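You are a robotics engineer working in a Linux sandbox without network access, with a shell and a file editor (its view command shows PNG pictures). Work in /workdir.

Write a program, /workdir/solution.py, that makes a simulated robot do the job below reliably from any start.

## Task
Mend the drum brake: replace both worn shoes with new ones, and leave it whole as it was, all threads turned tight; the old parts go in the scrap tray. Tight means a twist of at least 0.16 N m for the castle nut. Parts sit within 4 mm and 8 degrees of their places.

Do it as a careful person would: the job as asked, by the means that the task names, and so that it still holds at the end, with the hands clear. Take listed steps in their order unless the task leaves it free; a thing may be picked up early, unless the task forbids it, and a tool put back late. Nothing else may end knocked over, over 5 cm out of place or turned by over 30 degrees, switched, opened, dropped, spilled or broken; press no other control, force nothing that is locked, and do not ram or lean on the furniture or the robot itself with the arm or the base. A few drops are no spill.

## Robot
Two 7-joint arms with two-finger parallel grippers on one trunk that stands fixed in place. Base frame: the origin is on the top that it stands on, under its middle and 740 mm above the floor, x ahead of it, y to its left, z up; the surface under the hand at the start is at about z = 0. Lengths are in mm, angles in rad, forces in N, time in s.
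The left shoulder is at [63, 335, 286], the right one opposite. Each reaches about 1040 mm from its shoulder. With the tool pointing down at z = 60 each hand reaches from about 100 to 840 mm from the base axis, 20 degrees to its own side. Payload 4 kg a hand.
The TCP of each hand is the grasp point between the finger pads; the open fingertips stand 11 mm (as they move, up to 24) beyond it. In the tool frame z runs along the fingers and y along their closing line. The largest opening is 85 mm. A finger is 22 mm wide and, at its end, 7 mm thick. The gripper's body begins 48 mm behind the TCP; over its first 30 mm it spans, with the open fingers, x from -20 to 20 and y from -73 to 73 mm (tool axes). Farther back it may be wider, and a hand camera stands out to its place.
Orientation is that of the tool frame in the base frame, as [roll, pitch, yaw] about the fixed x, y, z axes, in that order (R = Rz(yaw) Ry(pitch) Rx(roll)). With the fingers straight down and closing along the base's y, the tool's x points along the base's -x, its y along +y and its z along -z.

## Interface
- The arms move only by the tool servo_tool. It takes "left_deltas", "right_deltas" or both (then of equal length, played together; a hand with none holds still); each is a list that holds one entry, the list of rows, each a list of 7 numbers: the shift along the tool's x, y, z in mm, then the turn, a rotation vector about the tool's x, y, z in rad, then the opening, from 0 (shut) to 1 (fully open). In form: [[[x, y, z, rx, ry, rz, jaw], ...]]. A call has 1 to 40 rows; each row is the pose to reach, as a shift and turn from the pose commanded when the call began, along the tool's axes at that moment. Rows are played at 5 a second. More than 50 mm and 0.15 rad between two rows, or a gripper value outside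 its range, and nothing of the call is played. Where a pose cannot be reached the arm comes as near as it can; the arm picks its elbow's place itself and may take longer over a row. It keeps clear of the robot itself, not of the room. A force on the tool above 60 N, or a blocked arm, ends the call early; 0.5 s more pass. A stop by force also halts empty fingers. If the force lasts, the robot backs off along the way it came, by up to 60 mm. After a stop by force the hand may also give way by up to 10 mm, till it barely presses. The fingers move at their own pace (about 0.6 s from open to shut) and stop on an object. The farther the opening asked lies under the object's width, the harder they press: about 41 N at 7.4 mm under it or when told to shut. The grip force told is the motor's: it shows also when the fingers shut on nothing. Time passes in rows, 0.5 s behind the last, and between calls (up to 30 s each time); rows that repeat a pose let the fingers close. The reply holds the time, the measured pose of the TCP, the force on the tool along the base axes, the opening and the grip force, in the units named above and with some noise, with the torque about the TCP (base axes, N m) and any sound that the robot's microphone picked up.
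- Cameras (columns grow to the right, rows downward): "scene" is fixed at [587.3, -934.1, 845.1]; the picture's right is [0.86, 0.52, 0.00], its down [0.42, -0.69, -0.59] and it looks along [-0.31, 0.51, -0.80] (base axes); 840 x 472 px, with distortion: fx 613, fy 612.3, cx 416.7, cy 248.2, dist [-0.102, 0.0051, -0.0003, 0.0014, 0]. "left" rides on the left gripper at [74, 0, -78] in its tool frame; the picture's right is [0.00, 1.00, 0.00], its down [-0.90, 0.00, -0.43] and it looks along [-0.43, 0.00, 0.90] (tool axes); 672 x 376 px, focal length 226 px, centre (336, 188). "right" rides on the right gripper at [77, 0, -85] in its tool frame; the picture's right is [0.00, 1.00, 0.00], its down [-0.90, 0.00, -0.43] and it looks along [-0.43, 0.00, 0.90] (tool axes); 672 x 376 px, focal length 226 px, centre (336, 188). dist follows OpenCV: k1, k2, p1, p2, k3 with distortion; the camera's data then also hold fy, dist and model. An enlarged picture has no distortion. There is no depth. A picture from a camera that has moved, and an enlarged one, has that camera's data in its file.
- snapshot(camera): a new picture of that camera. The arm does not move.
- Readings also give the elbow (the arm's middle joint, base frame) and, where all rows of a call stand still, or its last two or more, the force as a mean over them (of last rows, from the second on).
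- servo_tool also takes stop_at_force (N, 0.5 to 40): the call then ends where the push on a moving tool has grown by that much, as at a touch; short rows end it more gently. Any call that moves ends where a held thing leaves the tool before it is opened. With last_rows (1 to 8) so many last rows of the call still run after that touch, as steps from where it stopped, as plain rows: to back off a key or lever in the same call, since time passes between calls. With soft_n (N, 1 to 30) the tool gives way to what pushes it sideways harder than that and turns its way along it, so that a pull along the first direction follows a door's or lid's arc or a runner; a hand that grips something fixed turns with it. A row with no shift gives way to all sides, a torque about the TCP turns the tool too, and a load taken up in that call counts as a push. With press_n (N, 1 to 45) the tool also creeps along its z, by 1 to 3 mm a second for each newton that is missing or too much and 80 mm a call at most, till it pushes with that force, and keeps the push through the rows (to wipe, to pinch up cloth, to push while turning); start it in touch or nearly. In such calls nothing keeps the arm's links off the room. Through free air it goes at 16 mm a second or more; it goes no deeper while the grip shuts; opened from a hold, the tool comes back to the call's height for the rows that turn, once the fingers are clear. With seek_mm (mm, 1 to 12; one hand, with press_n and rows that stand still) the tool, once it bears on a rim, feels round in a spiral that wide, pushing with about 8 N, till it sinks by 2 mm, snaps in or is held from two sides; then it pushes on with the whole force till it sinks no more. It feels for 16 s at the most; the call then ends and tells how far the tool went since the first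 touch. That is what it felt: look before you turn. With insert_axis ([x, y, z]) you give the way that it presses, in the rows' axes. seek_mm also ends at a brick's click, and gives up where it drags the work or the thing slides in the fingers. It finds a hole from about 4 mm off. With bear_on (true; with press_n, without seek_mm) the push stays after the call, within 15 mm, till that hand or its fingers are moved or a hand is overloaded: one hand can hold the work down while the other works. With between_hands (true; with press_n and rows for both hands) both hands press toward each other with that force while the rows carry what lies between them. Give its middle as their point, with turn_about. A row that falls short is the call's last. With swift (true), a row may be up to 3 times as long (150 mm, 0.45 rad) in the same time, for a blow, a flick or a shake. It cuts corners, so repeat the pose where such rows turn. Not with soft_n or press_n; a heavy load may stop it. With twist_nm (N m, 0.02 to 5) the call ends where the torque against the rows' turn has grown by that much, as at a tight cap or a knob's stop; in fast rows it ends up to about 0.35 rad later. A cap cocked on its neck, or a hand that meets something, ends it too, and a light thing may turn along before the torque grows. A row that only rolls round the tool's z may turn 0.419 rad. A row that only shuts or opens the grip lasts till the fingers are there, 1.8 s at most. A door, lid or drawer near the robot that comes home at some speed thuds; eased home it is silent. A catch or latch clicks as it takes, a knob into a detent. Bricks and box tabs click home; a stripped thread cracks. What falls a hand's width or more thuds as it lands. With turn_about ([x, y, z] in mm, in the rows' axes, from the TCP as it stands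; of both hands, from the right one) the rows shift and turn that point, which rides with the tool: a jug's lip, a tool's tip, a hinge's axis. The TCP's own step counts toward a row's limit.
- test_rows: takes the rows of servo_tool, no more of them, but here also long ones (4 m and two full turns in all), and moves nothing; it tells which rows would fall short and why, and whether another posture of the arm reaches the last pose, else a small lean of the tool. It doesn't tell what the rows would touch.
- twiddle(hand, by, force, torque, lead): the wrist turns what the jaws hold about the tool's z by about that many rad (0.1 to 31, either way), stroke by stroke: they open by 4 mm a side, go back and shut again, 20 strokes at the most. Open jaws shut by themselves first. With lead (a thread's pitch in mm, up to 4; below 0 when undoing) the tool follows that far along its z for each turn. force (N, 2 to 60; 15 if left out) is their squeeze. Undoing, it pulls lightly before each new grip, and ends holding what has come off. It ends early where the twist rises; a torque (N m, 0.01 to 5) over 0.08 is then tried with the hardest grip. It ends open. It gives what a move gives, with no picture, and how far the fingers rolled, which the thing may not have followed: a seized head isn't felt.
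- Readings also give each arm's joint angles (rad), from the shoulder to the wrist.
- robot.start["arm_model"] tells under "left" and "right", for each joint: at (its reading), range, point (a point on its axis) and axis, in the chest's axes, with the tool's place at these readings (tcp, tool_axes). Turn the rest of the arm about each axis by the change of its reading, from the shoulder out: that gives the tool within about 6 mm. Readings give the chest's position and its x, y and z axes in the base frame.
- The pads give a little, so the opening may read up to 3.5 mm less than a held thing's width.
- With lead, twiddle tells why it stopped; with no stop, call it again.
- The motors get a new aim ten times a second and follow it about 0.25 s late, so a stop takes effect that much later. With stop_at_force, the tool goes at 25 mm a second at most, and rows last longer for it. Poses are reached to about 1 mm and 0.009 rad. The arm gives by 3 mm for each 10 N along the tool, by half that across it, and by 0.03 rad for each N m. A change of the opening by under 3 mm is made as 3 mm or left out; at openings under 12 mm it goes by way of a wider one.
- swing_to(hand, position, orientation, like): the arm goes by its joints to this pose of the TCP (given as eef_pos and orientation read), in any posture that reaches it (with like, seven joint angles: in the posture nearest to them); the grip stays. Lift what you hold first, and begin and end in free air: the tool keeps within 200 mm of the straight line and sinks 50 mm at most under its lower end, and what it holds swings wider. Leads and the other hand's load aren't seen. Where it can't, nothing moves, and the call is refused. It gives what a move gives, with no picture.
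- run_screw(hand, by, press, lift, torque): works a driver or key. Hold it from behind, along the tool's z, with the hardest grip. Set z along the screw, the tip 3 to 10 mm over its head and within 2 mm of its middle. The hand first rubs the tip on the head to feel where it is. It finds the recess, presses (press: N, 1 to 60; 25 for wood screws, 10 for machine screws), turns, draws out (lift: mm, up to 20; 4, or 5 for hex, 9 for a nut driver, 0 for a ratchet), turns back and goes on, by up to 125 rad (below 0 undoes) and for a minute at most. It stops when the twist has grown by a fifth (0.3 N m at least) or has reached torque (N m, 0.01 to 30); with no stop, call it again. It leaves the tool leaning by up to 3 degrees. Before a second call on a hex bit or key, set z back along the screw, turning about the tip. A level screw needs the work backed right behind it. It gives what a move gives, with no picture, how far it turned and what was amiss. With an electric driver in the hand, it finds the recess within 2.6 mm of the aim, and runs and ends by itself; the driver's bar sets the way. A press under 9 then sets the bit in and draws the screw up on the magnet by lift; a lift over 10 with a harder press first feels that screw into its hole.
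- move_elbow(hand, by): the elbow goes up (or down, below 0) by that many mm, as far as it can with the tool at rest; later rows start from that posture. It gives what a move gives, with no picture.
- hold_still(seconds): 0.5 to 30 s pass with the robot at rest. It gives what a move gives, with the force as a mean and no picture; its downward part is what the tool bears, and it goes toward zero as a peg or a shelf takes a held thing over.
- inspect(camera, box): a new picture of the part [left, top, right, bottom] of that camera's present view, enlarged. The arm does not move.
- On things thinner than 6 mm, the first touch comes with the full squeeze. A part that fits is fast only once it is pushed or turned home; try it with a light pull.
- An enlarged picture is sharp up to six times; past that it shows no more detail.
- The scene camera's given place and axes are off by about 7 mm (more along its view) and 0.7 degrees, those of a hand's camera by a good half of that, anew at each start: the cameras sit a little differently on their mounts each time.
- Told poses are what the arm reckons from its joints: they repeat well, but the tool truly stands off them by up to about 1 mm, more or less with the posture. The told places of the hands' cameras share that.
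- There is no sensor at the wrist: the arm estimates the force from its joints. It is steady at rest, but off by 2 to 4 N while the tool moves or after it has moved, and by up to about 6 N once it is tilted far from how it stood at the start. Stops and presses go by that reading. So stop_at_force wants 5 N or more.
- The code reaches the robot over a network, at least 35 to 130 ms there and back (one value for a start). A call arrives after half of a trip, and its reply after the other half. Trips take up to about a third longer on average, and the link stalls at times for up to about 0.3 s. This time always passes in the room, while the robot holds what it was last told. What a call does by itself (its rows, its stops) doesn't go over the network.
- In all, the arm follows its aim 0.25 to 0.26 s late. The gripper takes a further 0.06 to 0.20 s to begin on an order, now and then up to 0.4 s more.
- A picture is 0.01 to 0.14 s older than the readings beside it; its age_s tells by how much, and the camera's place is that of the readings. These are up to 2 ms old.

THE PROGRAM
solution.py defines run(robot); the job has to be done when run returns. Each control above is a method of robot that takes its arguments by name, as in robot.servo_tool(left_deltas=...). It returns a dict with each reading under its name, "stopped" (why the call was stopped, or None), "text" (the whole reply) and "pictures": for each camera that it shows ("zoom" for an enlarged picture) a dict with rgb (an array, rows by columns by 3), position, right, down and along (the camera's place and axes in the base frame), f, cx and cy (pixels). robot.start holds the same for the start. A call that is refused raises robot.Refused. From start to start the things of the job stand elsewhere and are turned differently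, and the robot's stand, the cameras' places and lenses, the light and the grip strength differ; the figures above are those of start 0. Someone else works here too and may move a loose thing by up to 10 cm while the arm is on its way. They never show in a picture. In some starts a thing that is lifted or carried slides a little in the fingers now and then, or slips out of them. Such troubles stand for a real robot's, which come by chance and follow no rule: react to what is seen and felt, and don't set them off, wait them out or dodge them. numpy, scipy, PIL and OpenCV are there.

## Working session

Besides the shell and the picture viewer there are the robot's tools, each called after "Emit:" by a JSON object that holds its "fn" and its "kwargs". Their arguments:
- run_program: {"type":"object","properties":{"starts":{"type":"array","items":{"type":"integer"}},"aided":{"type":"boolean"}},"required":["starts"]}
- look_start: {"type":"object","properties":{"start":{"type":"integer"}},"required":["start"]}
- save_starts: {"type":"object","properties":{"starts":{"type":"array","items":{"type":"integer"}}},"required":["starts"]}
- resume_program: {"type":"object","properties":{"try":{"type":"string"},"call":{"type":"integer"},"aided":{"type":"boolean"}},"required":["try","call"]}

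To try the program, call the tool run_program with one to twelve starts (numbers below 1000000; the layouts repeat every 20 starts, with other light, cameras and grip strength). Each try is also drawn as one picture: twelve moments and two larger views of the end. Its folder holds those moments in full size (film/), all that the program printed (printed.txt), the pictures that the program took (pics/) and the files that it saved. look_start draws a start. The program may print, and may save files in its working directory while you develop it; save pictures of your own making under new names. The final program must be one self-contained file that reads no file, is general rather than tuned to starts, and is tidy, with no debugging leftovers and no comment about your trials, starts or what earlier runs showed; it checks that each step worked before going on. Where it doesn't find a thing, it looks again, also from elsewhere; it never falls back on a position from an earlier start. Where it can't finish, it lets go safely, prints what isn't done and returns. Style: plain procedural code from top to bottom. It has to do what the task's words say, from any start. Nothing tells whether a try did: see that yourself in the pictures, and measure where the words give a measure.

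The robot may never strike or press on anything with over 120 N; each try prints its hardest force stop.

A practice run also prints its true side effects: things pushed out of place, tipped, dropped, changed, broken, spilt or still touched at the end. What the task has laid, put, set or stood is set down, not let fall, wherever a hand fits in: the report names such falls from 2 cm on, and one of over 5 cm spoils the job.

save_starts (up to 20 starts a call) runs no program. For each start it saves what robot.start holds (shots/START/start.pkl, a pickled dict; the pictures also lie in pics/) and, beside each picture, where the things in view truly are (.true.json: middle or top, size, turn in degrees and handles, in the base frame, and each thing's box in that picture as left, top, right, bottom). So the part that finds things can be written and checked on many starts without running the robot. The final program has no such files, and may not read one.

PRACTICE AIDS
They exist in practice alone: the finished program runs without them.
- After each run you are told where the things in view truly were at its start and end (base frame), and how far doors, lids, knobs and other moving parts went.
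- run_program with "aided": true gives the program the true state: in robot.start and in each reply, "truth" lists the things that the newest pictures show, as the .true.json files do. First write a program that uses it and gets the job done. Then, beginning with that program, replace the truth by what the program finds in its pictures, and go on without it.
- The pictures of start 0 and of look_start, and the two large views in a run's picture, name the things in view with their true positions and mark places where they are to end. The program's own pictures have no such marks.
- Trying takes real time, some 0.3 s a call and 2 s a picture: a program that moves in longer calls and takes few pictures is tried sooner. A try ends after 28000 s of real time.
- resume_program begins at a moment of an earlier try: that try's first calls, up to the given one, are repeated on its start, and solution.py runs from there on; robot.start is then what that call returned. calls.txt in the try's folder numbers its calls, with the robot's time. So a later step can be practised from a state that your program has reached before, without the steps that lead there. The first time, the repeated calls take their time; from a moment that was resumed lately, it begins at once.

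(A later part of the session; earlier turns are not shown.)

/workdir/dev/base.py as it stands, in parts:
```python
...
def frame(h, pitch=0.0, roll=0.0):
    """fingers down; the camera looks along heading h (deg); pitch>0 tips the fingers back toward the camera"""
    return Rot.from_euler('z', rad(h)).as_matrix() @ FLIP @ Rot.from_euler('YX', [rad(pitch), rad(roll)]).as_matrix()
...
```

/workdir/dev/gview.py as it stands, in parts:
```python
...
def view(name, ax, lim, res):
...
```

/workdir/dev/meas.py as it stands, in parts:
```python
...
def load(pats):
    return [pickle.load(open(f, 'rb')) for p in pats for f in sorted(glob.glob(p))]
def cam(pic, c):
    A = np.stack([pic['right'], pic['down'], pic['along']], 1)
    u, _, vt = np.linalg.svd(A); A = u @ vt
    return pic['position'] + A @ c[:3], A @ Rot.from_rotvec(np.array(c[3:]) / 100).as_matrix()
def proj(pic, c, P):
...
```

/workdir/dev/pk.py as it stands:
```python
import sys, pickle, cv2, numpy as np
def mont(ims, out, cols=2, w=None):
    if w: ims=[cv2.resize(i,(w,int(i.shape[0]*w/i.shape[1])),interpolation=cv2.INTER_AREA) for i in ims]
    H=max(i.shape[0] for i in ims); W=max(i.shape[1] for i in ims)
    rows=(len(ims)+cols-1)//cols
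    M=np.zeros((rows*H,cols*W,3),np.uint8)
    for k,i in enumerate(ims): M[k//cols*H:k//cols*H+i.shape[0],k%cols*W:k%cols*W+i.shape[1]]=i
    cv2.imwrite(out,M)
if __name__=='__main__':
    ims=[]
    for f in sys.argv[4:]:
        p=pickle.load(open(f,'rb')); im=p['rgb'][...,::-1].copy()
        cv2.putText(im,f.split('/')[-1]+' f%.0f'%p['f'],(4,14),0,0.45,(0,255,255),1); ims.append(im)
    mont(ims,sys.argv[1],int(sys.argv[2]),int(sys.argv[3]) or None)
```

```bash
cd /workdir; mkdir -p src; cat > src/10_geom.py <<'EOF'
# ---------------------------------------------------------------- poses and solids

UP = np.array([0.0, 0.0, 1.0])
ON_ITS_SIDE = np.array([[0.0, 0.0, 1.0], [1.0, 0.0, 0.0], [0.0, 1.0, 0.0]])


def unit(heading):
    return np.array([math.cos(math.radians(heading)), math.sin(math.radians(heading)), 0.0])


def wrap(angle, period=360.0):
    return (angle + period / 2) % period - period / 2


def pose(position=(0, 0, 0), yaw=0.0, pitch=0.0, roll=0.0):
    """A 4 x 4 pose from a position and angles in degrees."""
    T = np.eye(4)
    T[:3, :3] = Rotation.from_euler('ZYX', [yaw, pitch, roll], degrees=True).as_matrix()
    T[:3, 3] = position
    return T


def carry(T, points):
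    return np.asarray(points, float) @ T[:3, :3].T + T[:3, 3]


def shifted(T, by):
    return pose(by) @ T


def yaw_of(T):
    return math.degrees(math.atan2(T[1, 0], T[0, 0]))


def tilt_of(T):
    return math.degrees(math.acos(np.clip(T[2, 2], -1, 1)))


def nudge(step):
    """The small motion given by three shifts in mm and three turns in degrees."""
    T = np.eye(4)
    T[:3, :3] = Rotation.from_rotvec(np.radians(step[3:6])).as_matrix()
    T[:3, 3] = step[:3]
    return T


def disc(at, radius, z0, z1, bore=0.0, arc=None, show='tbs', axes=np.eye(3)):
    """An upright cylinder, tube or sector. show names its sharp edges: top, bottom, sides."""
    return dict(at=np.array(at[:2], float), radius=radius, bore=bore, arc=arc, z=(z0, z1), show=show, axes=axes)


def prism(corners, z0, z1, show='tbs', axes=np.eye(3)):
    """An upright prism over a convex outline."""
    corners = np.array(corners, float)[:, :2]
    sides = np.roll(corners, -1, 0) - corners
    normals = sides[:, ::-1] * [1, -1] / np.linalg.norm(sides, axis=1, keepdims=True)
    normals *= np.sign(((corners - corners.mean(0)) * normals).sum(1))[:, None]
    return dict(corners=corners, normals=normals, z=(z0, z1), show=show, axes=axes)


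def block(at, length, width, z0, z1, yaw=0.0, **more):
    outline = np.array([[1, 1, 0], [-1, 1, 0], [-1, -1, 0], [1, -1, 0]]) * [length / 2, width / 2, 0]
    return prism(carry(pose((at[0], at[1], 0), yaw), outline), z0, z1, **more)


def hexagon(at, flats, z0, z1, yaw=0.0, **more):
    return prism([at[:2] + flats / math.sqrt(3) * unit(yaw + 30 + 60 * k)[:2] for k in range(6)], z0, z1, **more)


def distance(solids, points):
    """How far the points lie outside the solids; below zero inside."""
    nearest = np.full(points.shape[:-1], 1e4)
    for s in solids:
        P = points @ s['axes']
        if 'corners' in s:
            across = functools.reduce(np.maximum, [(P[..., 0] - c[0]) * n[0] + (P[..., 1] - c[1]) * n[1]
                                                   for c, n in zip(s['corners'], s['normals'])])
        else:
            x, y = P[..., 0] - s['at'][0], P[..., 1] - s['at'][1]
            r = np.sqrt(x * x + y * y)
            across = np.maximum(r - s['radius'], s['bore'] - r) if s['bore'] else r - s['radius']
            if s['arc']:
                a, b = unit(s['arc'][0]), unit(s['arc'][1])
                across = np.maximum(across, np.maximum(x * a[1] - y * a[0], y * b[0] - x * b[1]))
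        along = np.maximum(s['z'][0] - P[..., 2], P[..., 2] - s['z'][1])
        corner = np.sqrt(np.maximum(across, 0) ** 2 + np.maximum(along, 0) ** 2)
        nearest = np.minimum(nearest, corner + np.minimum(np.maximum(across, along), 0))
    return nearest


def outline(s, gap):
    """Points round a solid's ground plan, their outward normals, and its corners."""
    points, normals, straight = [], [], []
    if 'corners' in s:
        straight = list(zip(s['corners'], np.roll(s['corners'], -1, 0), s['normals']))
    else:
        a0, a1 = s['arc'] or (0, 360)
        for r, sign in ((s['radius'], 1), (s['bore'], -1)):
            count = max(12, int(math.radians(a1 - a0) * r / gap)) if r else 0
            angles = np.radians(a0 + (a1 - a0) * (np.arange(count) + 0.5) / max(count, 1))
            out = np.stack([np.cos(angles), np.sin(angles)], -1)
            points.append(s['at'] + r * out)
            normals.append(sign * out)
        for a, side in zip(s['arc'] or (), (-90, 90)):
            straight.append((s['at'] + s['bore'] * unit(a)[:2], s['at'] + s['radius'] * unit(a)[:2], unit(a + side)[:2]))
    for a, b, normal in straight:
        count = max(2, int(np.linalg.norm(b - a) / gap))
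        points.append(a + np.outer((np.arange(count) + 0.5) / count, b - a))
        normals.append(np.tile(normal, (count, 1)))
    return np.vstack(points), np.vstack(normals), [end for a, b, _ in straight for end in ((a, b) if 'at' in s else (a,))]


def edges(solids, eye, gap):
    """Points on the sharp edges and contours of the solids as seen from eye, and the edges' directions."""
    rows = []
    for number, s in enumerate(solids):
        flat, normals, corners = outline(s, gap)
        local = []
        for letter, z, sign in (('t', s['z'][1], 1), ('b', s['z'][0], -1)):
            if letter in s['show']:
                ones = np.ones((len(flat), 1))
                local.append(np.hstack([flat, z * ones, normals[:, ::-1] * [-1, 1], 0 * ones, normals, sign * ones]))
        if 's' in s['show']:
            middle = s['corners'].mean(0) if 'corners' in s else s['at']
            if not corners:
                x, y = (eye @ s['axes'])[:2] - middle
                if math.hypot(x, y) > 1.5 * s['radius']:
                    spread = math.degrees(math.acos(s['radius'] / math.hypot(x, y)))
                    corners = [middle + s['radius'] * unit(math.degrees(math.atan2(y, x)) + k * spread)[:2] for k in (-1, 1)]
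            count = max(1, int((s['z'][1] - s['z'][0]) / gap))
            for c in corners:
                out = (c - middle) / np.linalg.norm(c - middle)
                local.append([[*c, z, 0, 0, 1, *out, 0] for z in np.interp(np.arange(count) + 0.5, (0, count), s['z'])])
        if local:
            turned = np.vstack(local).reshape(-1, 3, 3) @ s['axes'].T
            rows.append(np.hstack([turned.reshape(-1, 9), np.full((len(turned), 1), number)]))
    rows = np.vstack(rows)
    rows = rows[distance(solids, rows[:, :3] + 0.5 * rows[:, 6:9]) > 0.2]
    return rows[:, :3], rows[:, 3:6], rows[:, 6:]


EOF
cat > src/30_vis.py <<'EOF'
# ---------------------------------------------------------------- pictures

def make_view(picture, tool=None, opening=None):
    """A picture with its camera; a hand's picture also knows where the fingers were."""
    u, _, vt = np.linalg.svd(np.stack([picture['right'], picture['down'], picture['along']], 1))
    told = pose(picture['position'])
    told[:3, :3] = u @ vt
    return dict(rgb=np.asarray(picture['rgb']), told=told, tool=tool, opening=opening, dist=picture.get('dist'),
                focal=np.array([picture['f'], picture.get('fy', picture['f'])]),
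                centre=np.array([picture['cx'], picture['cy']]))


def camera_of(view):
    return view['told'] @ STATE['scene mount' if view['tool'] is None else 'hand mount']


def project(view, points):
    camera = camera_of(view)
    local = (np.asarray(points, float) - camera[:3, 3]) @ camera[:3, :3]
    flat = local[..., :2] / np.maximum(local[..., 2:], 1.0)
    if view['dist'] is not None:
        k1, k2, p1, p2, k3 = view['dist']
        x, y = flat[..., 0], flat[..., 1]
        r2 = np.minimum(x * x + y * y, 1.6)
        gain = 1 + r2 * (k1 + r2 * (k2 + r2 * k3))
        flat = np.stack([x * gain + 2 * p1 * x * y + p2 * (r2 + 2 * x * x),
                         y * gain + 2 * p2 * x * y + p1 * (r2 + 2 * y * y)], -1)
    return flat * view['focal'] + view['centre']


def within(view, pixels, margin=2):
    return ((pixels > margin) & (pixels < np.array(view['rgb'].shape[1::-1]) - 1 - margin)).all(-1)


def sample(image, pixels):
    """The image's values at pixels of any shape."""
    flat = pixels.reshape(-1, 2).astype(np.float32)
    padded = np.resize(flat, (len(flat) // 512 + 1, 512, 2))
    values = cv2.remap(image, padded, None, cv2.INTER_LINEAR, borderMode=cv2.BORDER_REPLICATE)
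    return values.reshape(padded.shape[0] * 512, -1)[:len(flat)].reshape(*pixels.shape[:-1], -1)


def pixel_size(view, point):
    """How many mm one pixel covers at a point."""
    camera = camera_of(view)
    return float((np.asarray(point) - camera[:3, 3]) @ camera[:3, 2] / view['focal'][0])


def finger_mask(view):
    """The pixels that the hand's own fingers cover."""
    if 'fingers' not in view:
        mask = np.zeros(view['rgb'].shape[:2], np.uint8)
        for s in finger_solids(view['opening']) if view['tool'] is not None else ():
            corners = np.array([[*c, z] for c in s['corners'] for z in s['z']]) @ s['axes'].T
            hull = cv2.convexHull(project(view, carry(view['tool'], corners)).clip(-2e4, 2e4).astype(np.int32))
            cv2.fillConvexPoly(mask, hull, 255)
        view['fingers'] = mask
    return view['fingers']


def in_sight(view, points, things):
    """Which points the camera sees past the fingers and past the things, given as (solids, pose)."""
    pixels = project(view, points)
    seen = within(view, pixels, 4)
    seen[seen] = sample(finger_mask(view), pixels[seen])[:, 0] == 0
    ways = camera_of(view)[:3, 3] - points
    ways /= np.linalg.norm(ways, axis=1, keepdims=True)
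    steps = np.concatenate([[0.6, 1.2, 2, 3, 4.2, 5.5], np.arange(7, 40, 2.0), np.arange(42, 125, 4.0)])
    for solids, T in things:
        rays = points[seen, None] + ways[seen, None] * steps[:, None]
        seen[seen] = (distance(solids, carry(np.linalg.inv(T), rays)) > np.minimum(0.1 * steps - 0.2, 0.4)).all(1)
    return seen


def slopes(view):
    """The picture's colour gradients, scaled so that dark and bright parts count alike."""
    if 'slopes' not in view:
        image = np.log(cv2.GaussianBlur(view['rgb'].astype(np.float32), (0, 0), 0.9) + 45)
        view['slopes'] = [cv2.Sobel(image, cv2.CV_32F, 1 - k, k, scale=0.125) for k in (0, 1)]
    return view['slopes']


def trace(view, solids, T, others=(), gap=None):
    """The visible edge points of a part in its own frame, with their normals in the picture."""
    size = pixel_size(view, T[:3, 3])
    eye = carry(np.linalg.inv(T), camera_of(view)[:3, 3])
    points, ways, extra = edges(solids, eye, gap or max(0.8, 7 * size))
    here = project(view, carry(T, points))
    along = project(view, carry(T, points + 0.5 * ways)) - here
    length = np.linalg.norm(along, axis=1)
    keep = in_sight(view, carry(T, points), [(solids, T), *others]) & (length * size > 0.1)
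    return dict(view=view, points=points[keep], normals=(along[keep] / length[keep, None])[:, ::-1] * [-1, 1],
                size=size, extra=extra[keep])


def profiles(line, pixels, reach):
    """The edge strength across each traced point, at every pixel from -reach to reach."""
    normals = line['normals'][:, None, None]
    spots = pixels[:, None, None] + np.arange(-reach, reach + 1)[:, None, None] * normals \
        + np.array([-1.5, 0, 1.5])[:, None] * normals[..., ::-1] * [1, -1]
    gx, gy = (sample(g, spots).mean(2) for g in slopes(line['view']))
    across = np.linalg.norm(gx * normals[:, 0, :, :1] + gy * normals[:, 0, :, 1:], axis=-1)
    sideways = np.linalg.norm(gx * normals[:, 0, :, 1:] - gy * normals[:, 0, :, :1], axis=-1)
    return np.maximum(across - 0.7 * sideways, 0)


def nearest_peaks(strength, width):
    """For each profile the offset of its most likely edge, and how clear that edge is."""
    reach = strength.shape[1] // 2
    middle, before, after = strength[:, 1:-1], strength[:, :-2], strength[:, 2:]
    offsets = np.arange(1 - reach, reach) + 0.5 * (after - before) / np.maximum(2 * middle - before - after, 1e-6)
    clear = np.where((middle >= before) & (middle > after), middle ** 2 / (middle ** 2 + 0.02 ** 2), 0)
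    best = (clear * middle ** 0.3 * np.exp(-0.5 * (offsets / width) ** 2)).argmax(1)
    rows = np.arange(len(best))
    return np.where(clear[rows, best] > 0, offsets[rows, best], 0), clear[rows, best]


def sensitivity(lines, place, x):
    """Where place(x) draws the traced points, and how far each moves across its edge with each unknown."""
    here = place(x)
    moved = [place(x + 0.02 * step) for step in np.eye(len(x))]
    return here, [np.stack([((m[k] - here[k]) * line['normals']).sum(1) / 0.02 for m in moved], 1)
                  for k, line in enumerate(lines)]


def sweep(lines, place, x, trials):
    """Of the trial steps from x, the one that lays the traced points best on edges."""
    here, rates = sensitivity(lines, place, x)
    total = np.zeros(len(trials))
    for line, pixels, rate in zip(lines, here, rates):
        if len(pixels):
            every = max(1, len(pixels) // 350)
            offsets = np.rint(rate[::every].astype(np.float32) @ trials.T.astype(np.float32)).astype(np.int32)
            reach = int(np.abs(offsets).max()) + 1
            strength = maximum_filter1d(profiles(line, pixels, reach)[::every], 1 + 2 * int(0.35 / line['size']), axis=1)
            strength = (strength / (strength + 0.04)).astype(np.float32)
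            total += np.take_along_axis(strength, offsets + reach, 1).sum(0) * every
    return x + trials[total.argmax()]


def settle(lines, place, x, spread, widths=(1.0, 0.6, 0.4, 0.25, 0.25)):
    """Refine the unknowns x until the traced points lie on edges. Also gives the share of points that do."""
    start, share = np.array(x, float), 0.0
    for width in widths:
        here, rates = sensitivity(lines, place, x)
        misses, clear, scales = [], [], []
        for line, pixels in zip(lines, here):
            scale = max(width / line['size'], 1.0 + width)
            offsets, quality = nearest_peaks(profiles(line, pixels, int(2.5 * scale) + 2), scale)
            misses.append(offsets / scale)
            clear.append(quality)
            scales.append(np.full(len(pixels), scale))
        misses, clear = np.concatenate(misses), np.concatenate(clear)
        if len(misses) < 12:
            return x, 0.0
        A, step = np.vstack(rates) / np.concatenate(scales)[:, None], np.zeros(len(x))
        for _ in range(5):
            weights = clear / (1 + ((misses - A @ step) / 0.6) ** 2) ** 2
            step = np.linalg.solve(A.T @ (A * weights[:, None]) + np.diag(1 / np.square(spread)),
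                                   A.T @ (weights * misses) + (start - x) / np.square(spread))
        x = x + step
        share = float(np.mean(clear * (np.abs(misses - A @ step) < 1.0)))
    return x, share


def lattice(reaches, steps):
    axes = [np.arange(-int(r / s), int(r / s) + 1) * s for r, s in zip(reaches, steps)]
    return np.stack(np.meshgrid(*axes, indexing='ij'), -1).reshape(-1, len(axes)).astype(float)


EOF
cat > dev/lib.py <<'EOF'
# loads the source pieces for offline work
import math, functools, glob, pickle, sys, time, numpy as np, cv2
from scipy.spatial.transform import Rotation
from scipy.ndimage import maximum_filter1d
np.set_printoptions(suppress=True, linewidth=220)
STATE = {'hand mount': np.eye(4), 'scene mount': np.eye(4)}
for _f in sorted(glob.glob('/workdir/src/*.py')):
    exec(compile(open(_f).read(), _f, 'exec'))
from pk import mont
def oldview(f):
    p = pickle.load(open(f, 'rb')); T = np.eye(4); T[:3, :3] = p['R']; T[:3, 3] = p['p']
    return make_view(p, T, p['w'])
def draw(view, items, k=1, fingers=False):
    im = cv2.resize(view['rgb'][..., ::-1], None, fx=k, fy=k, interpolation=cv2.INTER_CUBIC).copy()
    for n, (solids, T) in enumerate(items):
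        l = trace(view, solids, T, [it for m, it in enumerate(items) if m != n], gap=max(0.4, 5 * pixel_size(view, T[:3, 3]) / k))
        for u in project(view, carry(T, l['points'])):
            cv2.circle(im, tuple(((u + 0.5) * k * 16 - 8).astype(int)), 12, (255, 0, 255), -1, cv2.LINE_AA, 4)
    if fingers:
        cs, _ = cv2.findContours(cv2.resize(finger_mask(view), None, fx=k, fy=k), cv2.RETR_LIST, cv2.CHAIN_APPROX_NONE); cv2.drawContours(im, cs, -1, (0, 255, 255), 1)
    return im
EOF
cat > src/20_parts.py <<'EOF'
# ---------------------------------------------------------------- the parts, each in its own frame

def finger_solids(opening):
    """Pads, fingers and links of the gripper in the tool's frame."""
    half, tip = opening / 2, tip_reach(opening)
    solids = []
    for side in (1, -1):
        for width, corners in (
                (11.5, [(half - 0.3, tip + 0.5), (half + 7.5, tip + 0.5), (half + 7.5, tip - 38), (half - 0.3, tip - 38)]),
                (8, [(half + 7, tip - 5), (half + 14.5, tip - 7), (half + 14.5, tip - 42), (half + 7, tip - 42)]),
                (14, [(half + 1, tip - 38), (half + 14, tip - 37), (half + 33, tip - 44), (half + 35, tip - 52), (half + 1, tip - 50)]),
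                (19, [(half, tip - 50), (half + 35, tip - 52), (68, -68), (45, -84), (6, -84)]),
                (19, [(0, -48), (22, -48), (43, -84), (0, -84)])):
            solids.append(prism(np.array(corners) * [side, 1], -width, width, axes=ON_ITS_SIDE))
    return solids


def tip_reach(opening):
    """How far the fingertips stand beyond the TCP."""
    return math.sqrt(57.5 ** 2 - (opening / 2 - 5.5) ** 2) - 33.0


EOF
cat > dev/m2.py <<'EOF'
from lib import *
V = {i: oldview(glob.glob(f'runs/009_start0/v{i:02d}*')[0]) for i in range(1, 22)}
def two(f): return f(1) + f(-1)
BASE = [block((0, 0), 156, 156, 0, 8), disc((0, 0), 66, 41, 45), disc((0, 0), 11, 45, 76), disc((0, 0), 8, 76, 102), disc((0, 0), 6, 102, 123, show='s'), disc((0, 0), 5, 123, 124, show='t')] + \
   two(lambda s: [disc((13 * s, -47 * s), 4, 45, 60, show='s'), disc((13 * s, -47 * s), 2.7, 60, 61.3, show='t'), block((3 * s, -48 * s), 5, 14, 45, 60)])
SPRING = [disc((0, 0), 6, -21, 21, axes=ON_ITS_SIDE, show='s')] + two(lambda s: [disc((33 * s, 0), 5.7, -1.2, 1.2, bore=3.3)])
T0 = pose((297, -396, 0), -45)
items = [(BASE, T0), (SPRING, T0 @ pose((0, 30, 66))), (SPRING, T0 @ pose((0, -30, 66)))]
mont([draw(V[i], items, fingers=True) for i in (1, 2, 7, 13)], 'tmp/a.png', 2)
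EOF
cd /workdir; PYTHONPATH=dev python3 dev/m2.py
```

```text
Traceback (most recent call last):
  File "/workdir/dev/m2.py", line 1, in <module>
    from lib import *
  File "/workdir/dev/lib.py", line 2, in <module>
    import math, functools, glob, pickle, sys, time, numpy as np, cv2
ModuleNotFoundError: No module named 'cv2'
```

View /workdir/tmp/a.png

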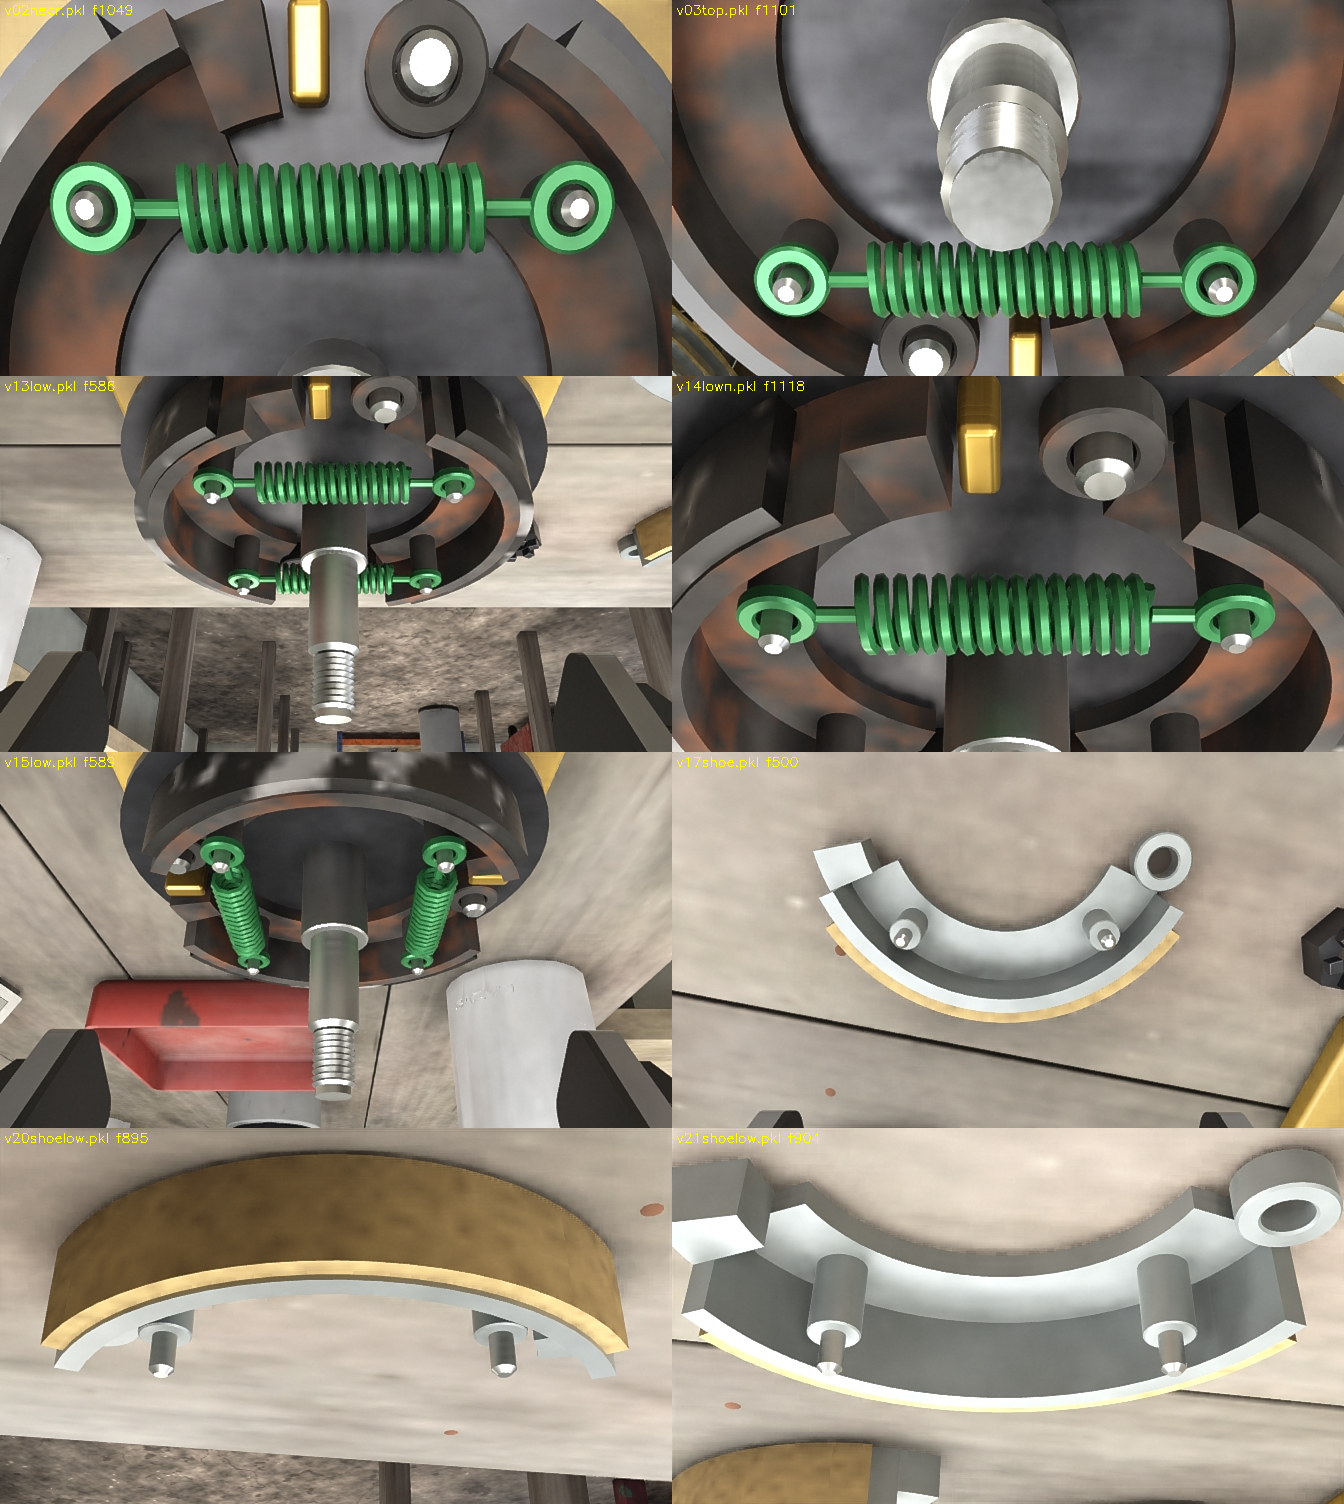

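```bash
cd /workdir
python3 dev/m2.py
```

```text
Traceback (most recent call last):
  File "/workdir/dev/m2.py", line 9, in <module>
    mont([draw(V[i], items, fingers=True) for i in (1, 2, 7, 13)], 'tmp/a.png', 2)
          ~~~~^^^^^^^^^^^^^^^^^^^^^^^^^^^
  File "/workdir/dev/lib.py", line 16, in draw
    l = trace(view, solids, T, [it for m, it in enumerate(items) if m != n], gap=max(0.4, 5 * pixel_size(view, T[:3, 3]) / k))
  File "/workdir/src/30_vis.py", line 91, in trace
    keep = in_sight(view, carry(T, points), [(solids, T), *others]) & (length * size > 0.1)
           ~~~~~~~~^^^^^^^^^^^^^^^^^^^^^^^^^^^^^^^^^^^^^^^^^^^^^^^^
  File "/workdir/src/30_vis.py", line 65, in in_sight
    seen[seen] = sample(finger_mask(view), pixels[seen])[:, 0] == 0
                 ~~~~~~^^^^^^^^^^^^^^^^^^^^^^^^^^^^^^^^^
  File "/workdir/src/30_vis.py", line 40, in sample
    return values.reshape(padded.shape[0] * 512, -1)[:len(flat)].reshape(*pixels.shape[:-1], -1)
           ~~~~~~~~~~~~~~~~~~~~~~~~~~~~~~~~~~~~~~~~~~~~~~~~~~~~~~~~~~~~~^^^^^^^^^^^^^^^^^^^^^^^^
ValueError: cannot reshape array of size 0 into shape (0,newaxis)
```

```bash
cd /workdir; python3 - <<'EOF'
s=open('src/30_vis.py').read()
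s=s.replace("""    return values.reshape(padded.shape[0] * 512, -1)[:len(flat)].reshape(*pixels.shape[:-1], -1)
""","""    values = values.reshape(len(padded) * 512, -1)
    return values[:len(flat)].reshape(*pixels.shape[:-1], values.shape[1])
""")
open('src/30_vis.py','w').write(s)
EOF
python3 dev/m2.py
```

```text
(no output)
```

View /workdir/tmp/a.png

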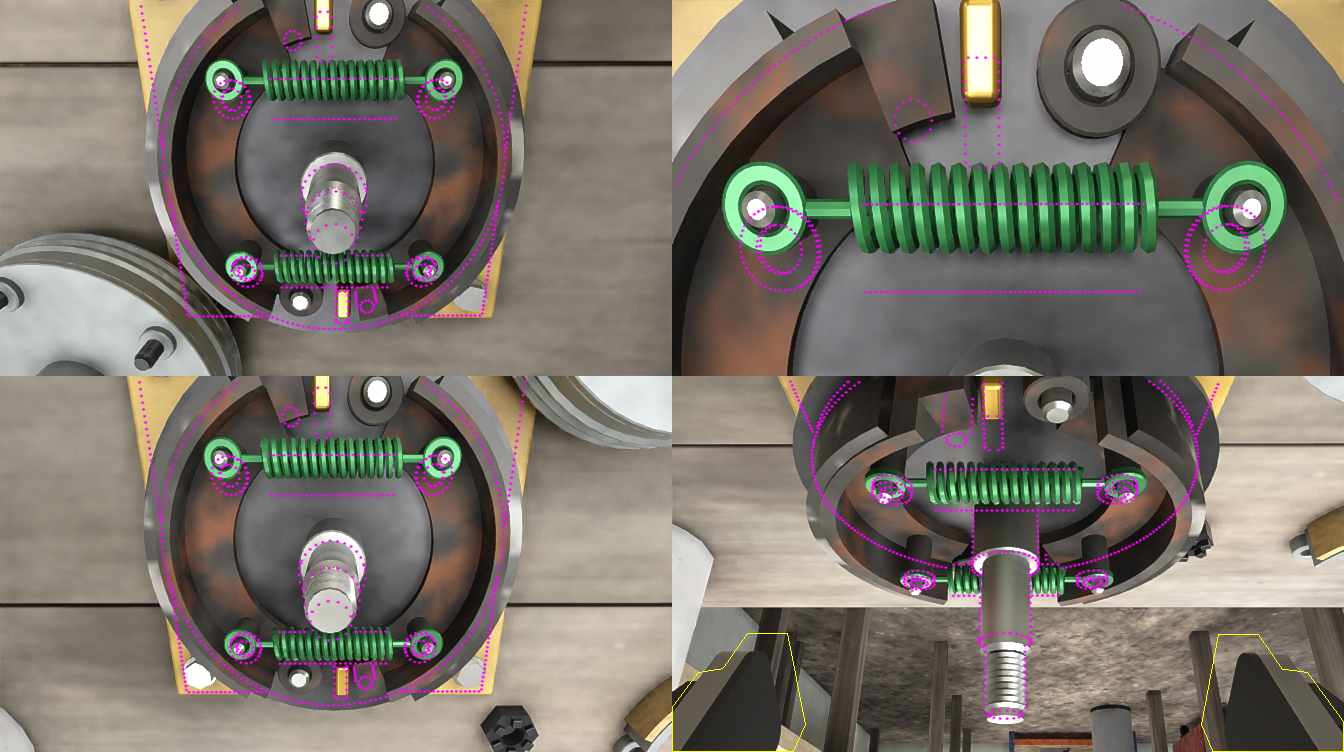

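```bash
cd /workdir; cat > dev/m3.py <<'EOF'
from lib import *
from scipy.optimize import least_squares
V = {i: oldview(glob.glob(f'runs/009_start0/v{i:02d}*')[0]) for i in range(1, 22)}
T0 = pose((297, -396, 0), -45)
obs = [(1,'a',221,79),(1,'b',445,80),(1,'c',241,272),(1,'d',426,272),(1,'e',379,14),(1,'f',300,303),(1,'s',331,231),
 (7,'d',220,83),(7,'c',443,83),(7,'b',239,274),(7,'a',424,274),(7,'f',378,16),(7,'e',299,304),(7,'s',329,235),
 (13,'d',212,121),(13,'c',455,121),(13,'b',243,216),(13,'a',426,215),(13,'f',386,39),(13,'s',333,343),(2,'a',84,209),(2,'b',579,209),(2,'e',430,62),
 (15,'s',333,343),(15,'a',220,115),(15,'c',445,115),(15,'b',252,218),(15,'d',418,218),(15,'f',475,156)]
def pts(x):
    px,py,ax,ay,az,sz,cx,cy=x[6:14]
    P=dict(a=(px,-py,72),b=(-px,-py,72),c=(px,py,72),d=(-px,py,72),e=(-ax,-ay,az),f=(ax,ay,az),s=(0,0,sz))
    return {k:carry(T0,np.array(v)+[cx,cy,0]) for k,v in P.items()}
def res(x):
    STATE['hand mount']=nudge(x[:6]); P=pts(x)
    return np.concatenate([project(V[i],P[k])-[u,v] for i,k,u,v in obs]+[x[:6]*0.02])
s=least_squares(res,[0]*6+[33,30,13,47,61,124,0,0],loss='soft_l1')
print(s.x.round(2), np.abs(s.fun).max()); np.save('tmp/c0.npy',s.x[:6]); res(s.x)
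def ortho(view,T,z,lim,r):
    xs=np.arange(lim[0],lim[1],r); ys=np.arange(lim[3],lim[2],-r); X,Y=np.meshgrid(xs,ys)
    im=sample(view['rgb'],project(view,carry(T,np.stack([X,Y,X*0+z],-1))))[...,::-1].copy()
    for x in range(-100,100,10):
        for y in range(-100,100,10): cv2.circle(im,(round((x-lim[0])/r),round((lim[3]-y)/r)),2 if x*y==0 else 1,(0,0,255),-1)
    return im
def tri(o):
    f=lambda P: np.concatenate([project(V[i],P)-[u,v] for i,u,v in o])
    s=least_squares(f,[381,-604,10]); return s.x, np.abs(s.fun).max()
# new shoe: pin tops, eye centre, rim corners
A,e=tri([(17,231,189),(21,157,241),(20,505,243)]); B,e2=tri([(17,437,190),(21,502,241),(20,161,243)]); print(A.round(1),B.round(1),e,e2,np.linalg.norm(A-B))
yaw=math.degrees(math.atan2(*(B-A)[1::-1]))-90
Ts=pose((A+B)/2*[1,1,0],yaw)@pose((-s.x[6],0,0)); print(yaw); np.save('tmp/Ts.npy',Ts)
for n,o in dict(eye=[(17,491,110),(21,616,88)],rimc=[(17,511,162),(21,634,197),(20,55,238)],rimc2=[(17,147,146),(21,9,185),(20,615,245)],lin=[(17,508,186),(20,41,214)],web=[(17,226,108),(21,135,77)],web2=[(17,441,115),(21,522,80)],toe=[(17,202,117),(21,92,118)]).items():
    P,e=tri(o); q=carry(np.linalg.inv(Ts),P); print(n,q.round(1),round(e,1),np.hypot(*q[:2]).round(1),round(math.degrees(math.atan2(q[1],q[0])),1))
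mont([ortho(V[18],Ts,22,(-10,70,-65,65),0.2),ortho(V[18],Ts,12,(-10,70,-65,65),0.2),ortho(V[2],T0@pose((*s.x[12:14],0),-90),57,(0,70,-65,65),0.2)],'tmp/a.png',3)
EOF
python3 dev/m3.py
```

```text
[  1.3    1.86   7.15   0.02  -0.49  -0.22  33.43  30.44  13.8   48.9   58.92 124.99   0.07  -0.29] 297.1234828198741
[ 406.6 -620.5   27.8] [ 355.4 -587.7   27.8] 3.0609919046513028 1.4015293970341531 60.81721235956806
57.34486193599665
eye [13.9 49.   8.9] 0.0 50.9 74.1
rimc [26.  52.3 23.4] 2.0 58.4 63.6
rimc2 [ 21.8 -53.9  23.1] 0.4 58.1 -68.0
lin [33.9 52.5 22.3] 1.7 62.5 57.1
web [ 13.4 -33.2   6.6] 0.6 35.8 -68.0
web2 [15.9 33.9  5.6] 1.5 37.5 64.9
toe [ 14.9 -39.6  14.1] 1.2 42.3 -69.3
```

View /workdir/tmp/a.png

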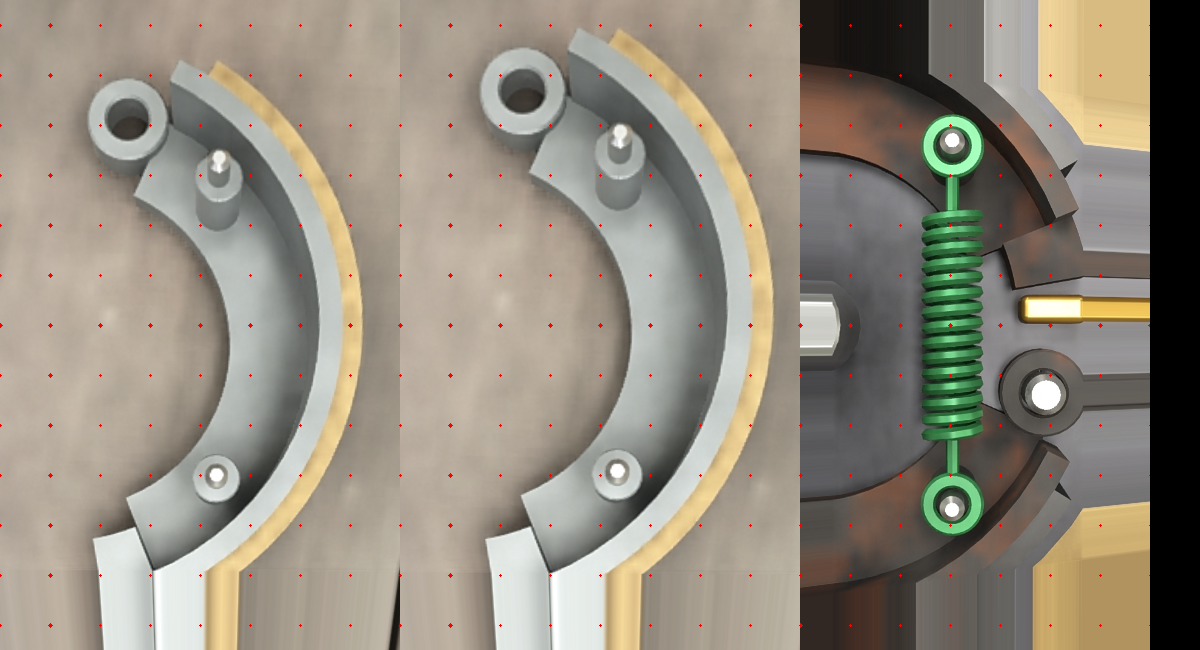

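```bash
cd /workdir; cat > dev/freefit.py <<'EOF'
from lib import *
def free_fit(views, things, mount, occl=(), view_sd=0.3, fixed=(), widths=(0.8,0.5,0.35,0.25,0.2,0.2), cam_sd=3.0, quiet=False):
    """things: list of (name, solids, T, posefree). Frees all dimensions."""
    STATE['hand mount'] = nudge(mount)
    lines = []; names = ['cam'] * 6 + ['view'] * (3 * len(views)); sd = [cam_sd] * 3 + [cam_sd/5] * 3 + [view_sd] * (3 * len(views))
    pidx = {}
    for n, (name, solids, T, pf) in enumerate(things):
        pidx[n] = len(names); names += [f'{name}#{n}.pose'] * 4; sd += list(pf)
    keys = {}
    for vi, v in enumerate(views):
        for n, (name, solids, T, pf) in enumerate(things):
            l = trace(v, solids, T, [(t[1], t[2]) for m, t in enumerate(things) if m != n] + list(occl))
            if len(l['points']) < 3: continue
            eff = []
            for P, e in zip(l['points'], l['extra']):
                s = solids[int(e[3])]; nl = e[:3] @ s['axes']; Pl = P @ s['axes']; o = []
                side = s['axes'] @ np.array([nl[0], nl[1], 0]); k = int(e[3])
                if 'at' in s:
                    c = (Pl[:2] - s['at']) @ nl[:2] / np.linalg.norm(Pl[:2] - s['at'])
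                    if s['arc'] and abs(nl[2]) < 0.5: eff.append([]); continue
                    key = 'R' if c > 0.7 else 'bore' if c < -0.7 else ('a1' if np.cross([*(Pl[:2] - s['at']), 0], nl)[2] > 0 else 'a0')
                    o.append(((name, k, key), -side if key == 'bore' else side))
                    if np.linalg.norm(s['at']) > 0: o += [((name, k, 'x'), s['axes'][:, 0]), ((name, k, 'y'), s['axes'][:, 1])]
                else:
                    j = (s['normals'] @ nl[:2]).argmax()
                    if abs(nl[2]) > 0.5: o.append(((name, k, 'side%d' % j), side))
                if abs(nl[2]) > 0.5: o.append(((name, k, 'z1' if nl[2] > 0 else 'z0'), s['axes'][:, 2]))
                eff.append(o)
            for o in eff:
                for key, _ in o:
                    if key not in keys and key not in fixed: keys[key] = len(names); names.append(key); sd.append(1.0)
            l.update(eff=eff, vi=vi, n=n); lines.append(l)
    for l in lines:
        D = np.zeros((len(l['points']), 3, len(names)), np.float32)
        for i, o in enumerate(l['eff']):
            for key, d in o:
                if key in keys: D[i, :, keys[key]] += d
        l['D'] = D
    def place(x):
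        STATE['hand mount'] = nudge(mount + x[:6]); out = []
        for l in lines:
            q = x[pidx[l['n']]:][:4]
            out.append(project(l['view'], carry(things[l['n']][2] @ pose(q[:3], q[3]), l['points'] + l['D'] @ x) + x[6 + 3 * l['vi']:][:3]))
        return out
    x, share = settle(lines, place, np.zeros(len(names)), np.array(sd), widths)
    place(x)
    if not quiet:
        print('share', round(share, 2), 'mount', (mount + x[:6]).round(2))
        print('views', [tuple(v) for v in x[6:6 + 3 * len(views)].reshape(-1, 3).round(1).tolist()])
        for n, t in enumerate(things): print(t[0], x[pidx[n]:][:4].round(2), end='; ')
        print()
        done = set()
        for name, solids, _, _ in things:
            if name in done: continue
            done.add(name)
            for k, s in enumerate(solids):
                txt = []
                for (nm, kk, key), i in keys.items():
                    if nm == name and kk == k:
                        base = {'R': s.get('radius'), 'bore': s.get('bore'), 'z0': s['z'][0], 'z1': s['z'][1], 'x': s.get('at', [0, 0])[0], 'y': s.get('at', [0, 0])[1]}.get(key, 0)
                        if key in ('a0', 'a1'):
                            txt.append('%s %.1f' % (key, s['arc'][int(key[1])] + (1 if key == 'a1' else -1) * math.degrees(x[i] * 2 / (s['radius'] + s['bore']))))
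                        else: txt.append('%s %.2f(%+.1f)' % (key, base + x[i], x[i]))
                if txt: print(' ', name, k, ' '.join(sorted(txt)))
    return mount + x[:6], [t[2] @ pose(x[pidx[n]:][:3], x[pidx[n] + 3]) for n, t in enumerate(things)]
EOF
cat > dev/m4.py <<'EOF'
from freefit import *
V = {i: oldview(glob.glob(f'runs/009_start0/v{i:02d}*')[0]) for i in range(1, 22)}
def two(f): return f(1) + f(-1)
BASE = [block((0, 0), 160, 160, 0, 8, show='t'), disc((0, 0), 69, 41, 45, show='t'), disc((0, 0), 11, 45, 76, show='ts'), disc((0, 0), 8, 76, 103, show='ts'), disc((0, 0), 6, 103, 124, show='s'), disc((0, 0), 5, 124, 125, show='t')] + \
   two(lambda s: [disc((13.8 * s, 48.9 * s), 4, 45, 57.5, show='s'), disc((13.8 * s, 48.9 * s), 2.9, 57.5, 59, show='t'), block((3.2 * s, -51 * s), 5, 13, 45, 59, show='t')])
SPRING = [disc((0, 0), 6, -21, 21, axes=ON_ITS_SIDE, show='s')] + two(lambda s: [disc((33.3 * s, 0), 5.8, -1.2, 1.2, bore=3.3, show='t')])
def shoe(R): return [disc((0,0),53.5,0,5.5,bore=36,arc=(-68,64),show='t'), disc((0,0),58,0,22,bore=53.5,arc=(-68,64),show='t'), disc((0,0),R,0,21,bore=58,arc=(-62,57.5),show='t'),
   disc((13.9,48.9),8.3,0,9,bore=4.6,show='t'), disc((0,0),56,0,13,bore=42,arc=(-79,-69),show='t')] + two(lambda s: [disc((33.4,30.4*s),4.5,5,20,show='ts'), disc((33.4,30.4*s),2,20,26,show='s'), disc((33.4,30.4*s),1.2,26,27,show='t')])
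T0 = pose((297.0, -396.3, 0), -45); mount = np.load('tmp/c0.npy'); Ts = np.load('tmp/Ts.npy')
P=(1,1,0.01,1)
things = [('base', BASE, T0, P), ('spring', SPRING, T0 @ pose((0, 30.4, 66)), (1,1,1,1)), ('spring', SPRING, T0 @ pose((0, -30.4, 66)), (1,1,1,1)), ('worn', shoe(61.5), T0 @ pose((0,0,45)), P), ('worn', shoe(61.5), T0 @ pose((0,0,45),180), P)]
mount, Tn = free_fit([V[i] for i in range(1,17)], things, mount, fixed=[('base',1,'z1')])
items=[(t[1],T) for t,T in zip(things,Tn)]
ims=[draw(V[i], items) for i in (2, 7, 13, 15)]
m2, Tn = free_fit([V[i] for i in range(17,22)], [('new', shoe(62), Ts, P)], mount, cam_sd=0.01)
ims+=[draw(V[i], [(shoe(62),Tn[0])]) for i in (17,21)]
mont(ims, 'tmp/a.png', 2); np.save('tmp/c1.npy',mount)
EOF
time python3 dev/m4.py
```

```text
share 0.81 mount [ 0.65  0.99  8.84 -0.07 -0.28 -0.09]
views [(-0.1, -0.2, 0.0), (-0.1, -0.1, 0.1), (-0.1, -0.1, 0.3), (-0.1, 0.2, -0.2), (-0.2, 0.1, -0.1), (-0.1, 0.1, -0.0), (0.2, 0.0, -0.0), (0.2, -0.1, -0.0), (0.2, -0.1, 0.0), (-0.1, 0.0, -0.0), (-0.0, 0.0, 0.1), (-0.0, 0.1, 0.1), (-0.0, -0.1, -0.2), (0.1, -0.2, -0.1), (0.1, 0.3, 0.1), (0.1, 0.2, 0.3)]
base [-0.28  0.03  0.   -0.09]; spring [-0.05 -0.1   0.57 -0.13]; spring [-0.1   0.16  0.62 -0.01]; worn [-0.33  0.02 -0.    0.11]; worn [ 0.29 -0.01  0.    0.1 ]; 
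  base 0 side0 0.31(+0.3) side1 0.21(+0.2) side2 0.24(+0.2) side3 0.33(+0.3) z1 8.80(+0.8)
  base 1 R 69.40(+0.4)
  base 2 R 10.56(-0.4) z1 75.65(-0.4)
  base 3 R 7.46(-0.5) z1 104.42(+1.4)
  base 4 R 6.03(+0.0)
  base 5 R 5.02(+0.0) z1 124.18(-0.8)
  base 6 R 4.04(+0.0) x 13.55(-0.2) y 48.56(-0.3)
  base 7 R 2.89(-0.0) x 13.56(-0.2) y 48.54(-0.4) z1 58.20(-0.8)
  base 8 side0 0.09(+0.1) side1 -0.11(-0.1) side2 -0.02(-0.0) side3 0.39(+0.4) z1 57.97(-1.0)
  base 9 R 4.04(+0.0) x -13.60(+0.2) y -48.59(+0.3)
  base 10 R 2.88(-0.0) x -13.60(+0.2) y -48.56(+0.3) z1 58.28(-0.7)
  base 11 side0 -0.58(-0.6) side1 -0.12(-0.1) side2 0.44(+0.4) side3 0.18(+0.2) z1 59.03(+0.0)
  spring 0 R 5.72(-0.3)
  spring 1 R 5.88(+0.1) bore 3.50(+0.2) x 33.04(-0.3) y -0.01(-0.0) z1 0.57(-0.6)
  spring 2 R 5.72(-0.1) bore 3.29(-0.0) x -33.25(+0.0) y -0.06(-0.1) z1 0.92(-0.3)
  worn 0 a0 -68.1 a1 64.9 bore 36.21(+0.2) z1 5.02(-0.5)
  worn 1 R 57.93(-0.1) a0 -68.2 a1 63.9 bore 53.29(-0.2) z1 22.17(+0.2)
  worn 2 R 61.97(+0.5) a0 -61.7 a1 57.9 z1 21.14(+0.1)
  worn 3 R 8.36(+0.1) bore 5.05(+0.5) x 13.75(-0.2) y 48.51(-0.4) z1 8.15(-0.9)
  worn 4 R 55.98(-0.0) a0 -80.2 a1 -68.1 bore 41.82(-0.2) z1 12.12(-0.9)
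  worn 5 R 4.81(+0.3) x 33.35(-0.1) y 30.08(-0.3)
  worn 6 R 2.27(+0.3) x 33.35(-0.0) y 30.13(-0.3)
  worn 7 R 1.25(+0.0) x 33.35(-0.0) y 30.13(-0.3) z1 27.29(+0.3)
  worn 8 R 4.78(+0.3) x 33.16(-0.2) y -30.28(+0.1)
  worn 9 R 2.28(+0.3) x 33.17(-0.2) y -30.32(+0.1)
  worn 10 R 1.25(+0.1) x 33.18(-0.2) y -30.32(+0.1) z1 27.31(+0.3)
share 0.9 mount [ 0.65  0.99  8.84 -0.07 -0.28 -0.09]
views [(-0.1, 0.1, 0.0), (0.1, -0.0, -0.1), (-0.1, 0.1, -0.0), (0.2, -0.1, 0.0), (-0.1, 0.0, 0.1)]
new [ 0.19  0.31  0.   -0.28]; 
  new 0 a0 -68.3 a1 65.7 bore 36.06(+0.1) z1 5.47(-0.0)
  new 1 R 57.84(-0.2) a0 -68.3 a1 63.9 bore 53.14(-0.4) z1 22.55(+0.6)
  new 2 R 61.91(-0.1) a0 -62.1 a1 57.8 z1 21.57(+0.6)
  new 3 R 8.75(+0.5) bore 4.55(-0.1) x 13.72(-0.2) y 48.32(-0.6) z1 7.96(-1.0)
  new 4 R 57.90(+1.9) a0 -80.3 a1 -68.1 bore 43.11(+1.1) z1 12.51(-0.5)
  new 5 R 4.82(+0.3) x 33.33(-0.1) y 30.00(-0.4) z1 19.71(-0.3)
  new 6 R 2.20(+0.2) x 33.27(-0.1) y 30.02(-0.4)
  new 7 R 1.19(-0.0) x 33.30(-0.1) y 30.07(-0.3) z1 27.65(+0.6)
  new 8 R 4.81(+0.3) x 33.03(-0.4) y -30.39(+0.0) z1 19.73(-0.3)
  new 9 R 2.18(+0.2) x 33.07(-0.3) y -30.33(+0.1)
  new 10 R 1.19(-0.0) x 33.08(-0.3) y -30.30(+0.1) z1 27.65(+0.7)
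real	0m8.474s
user	0m9.576s
sys	0m0.303s
```

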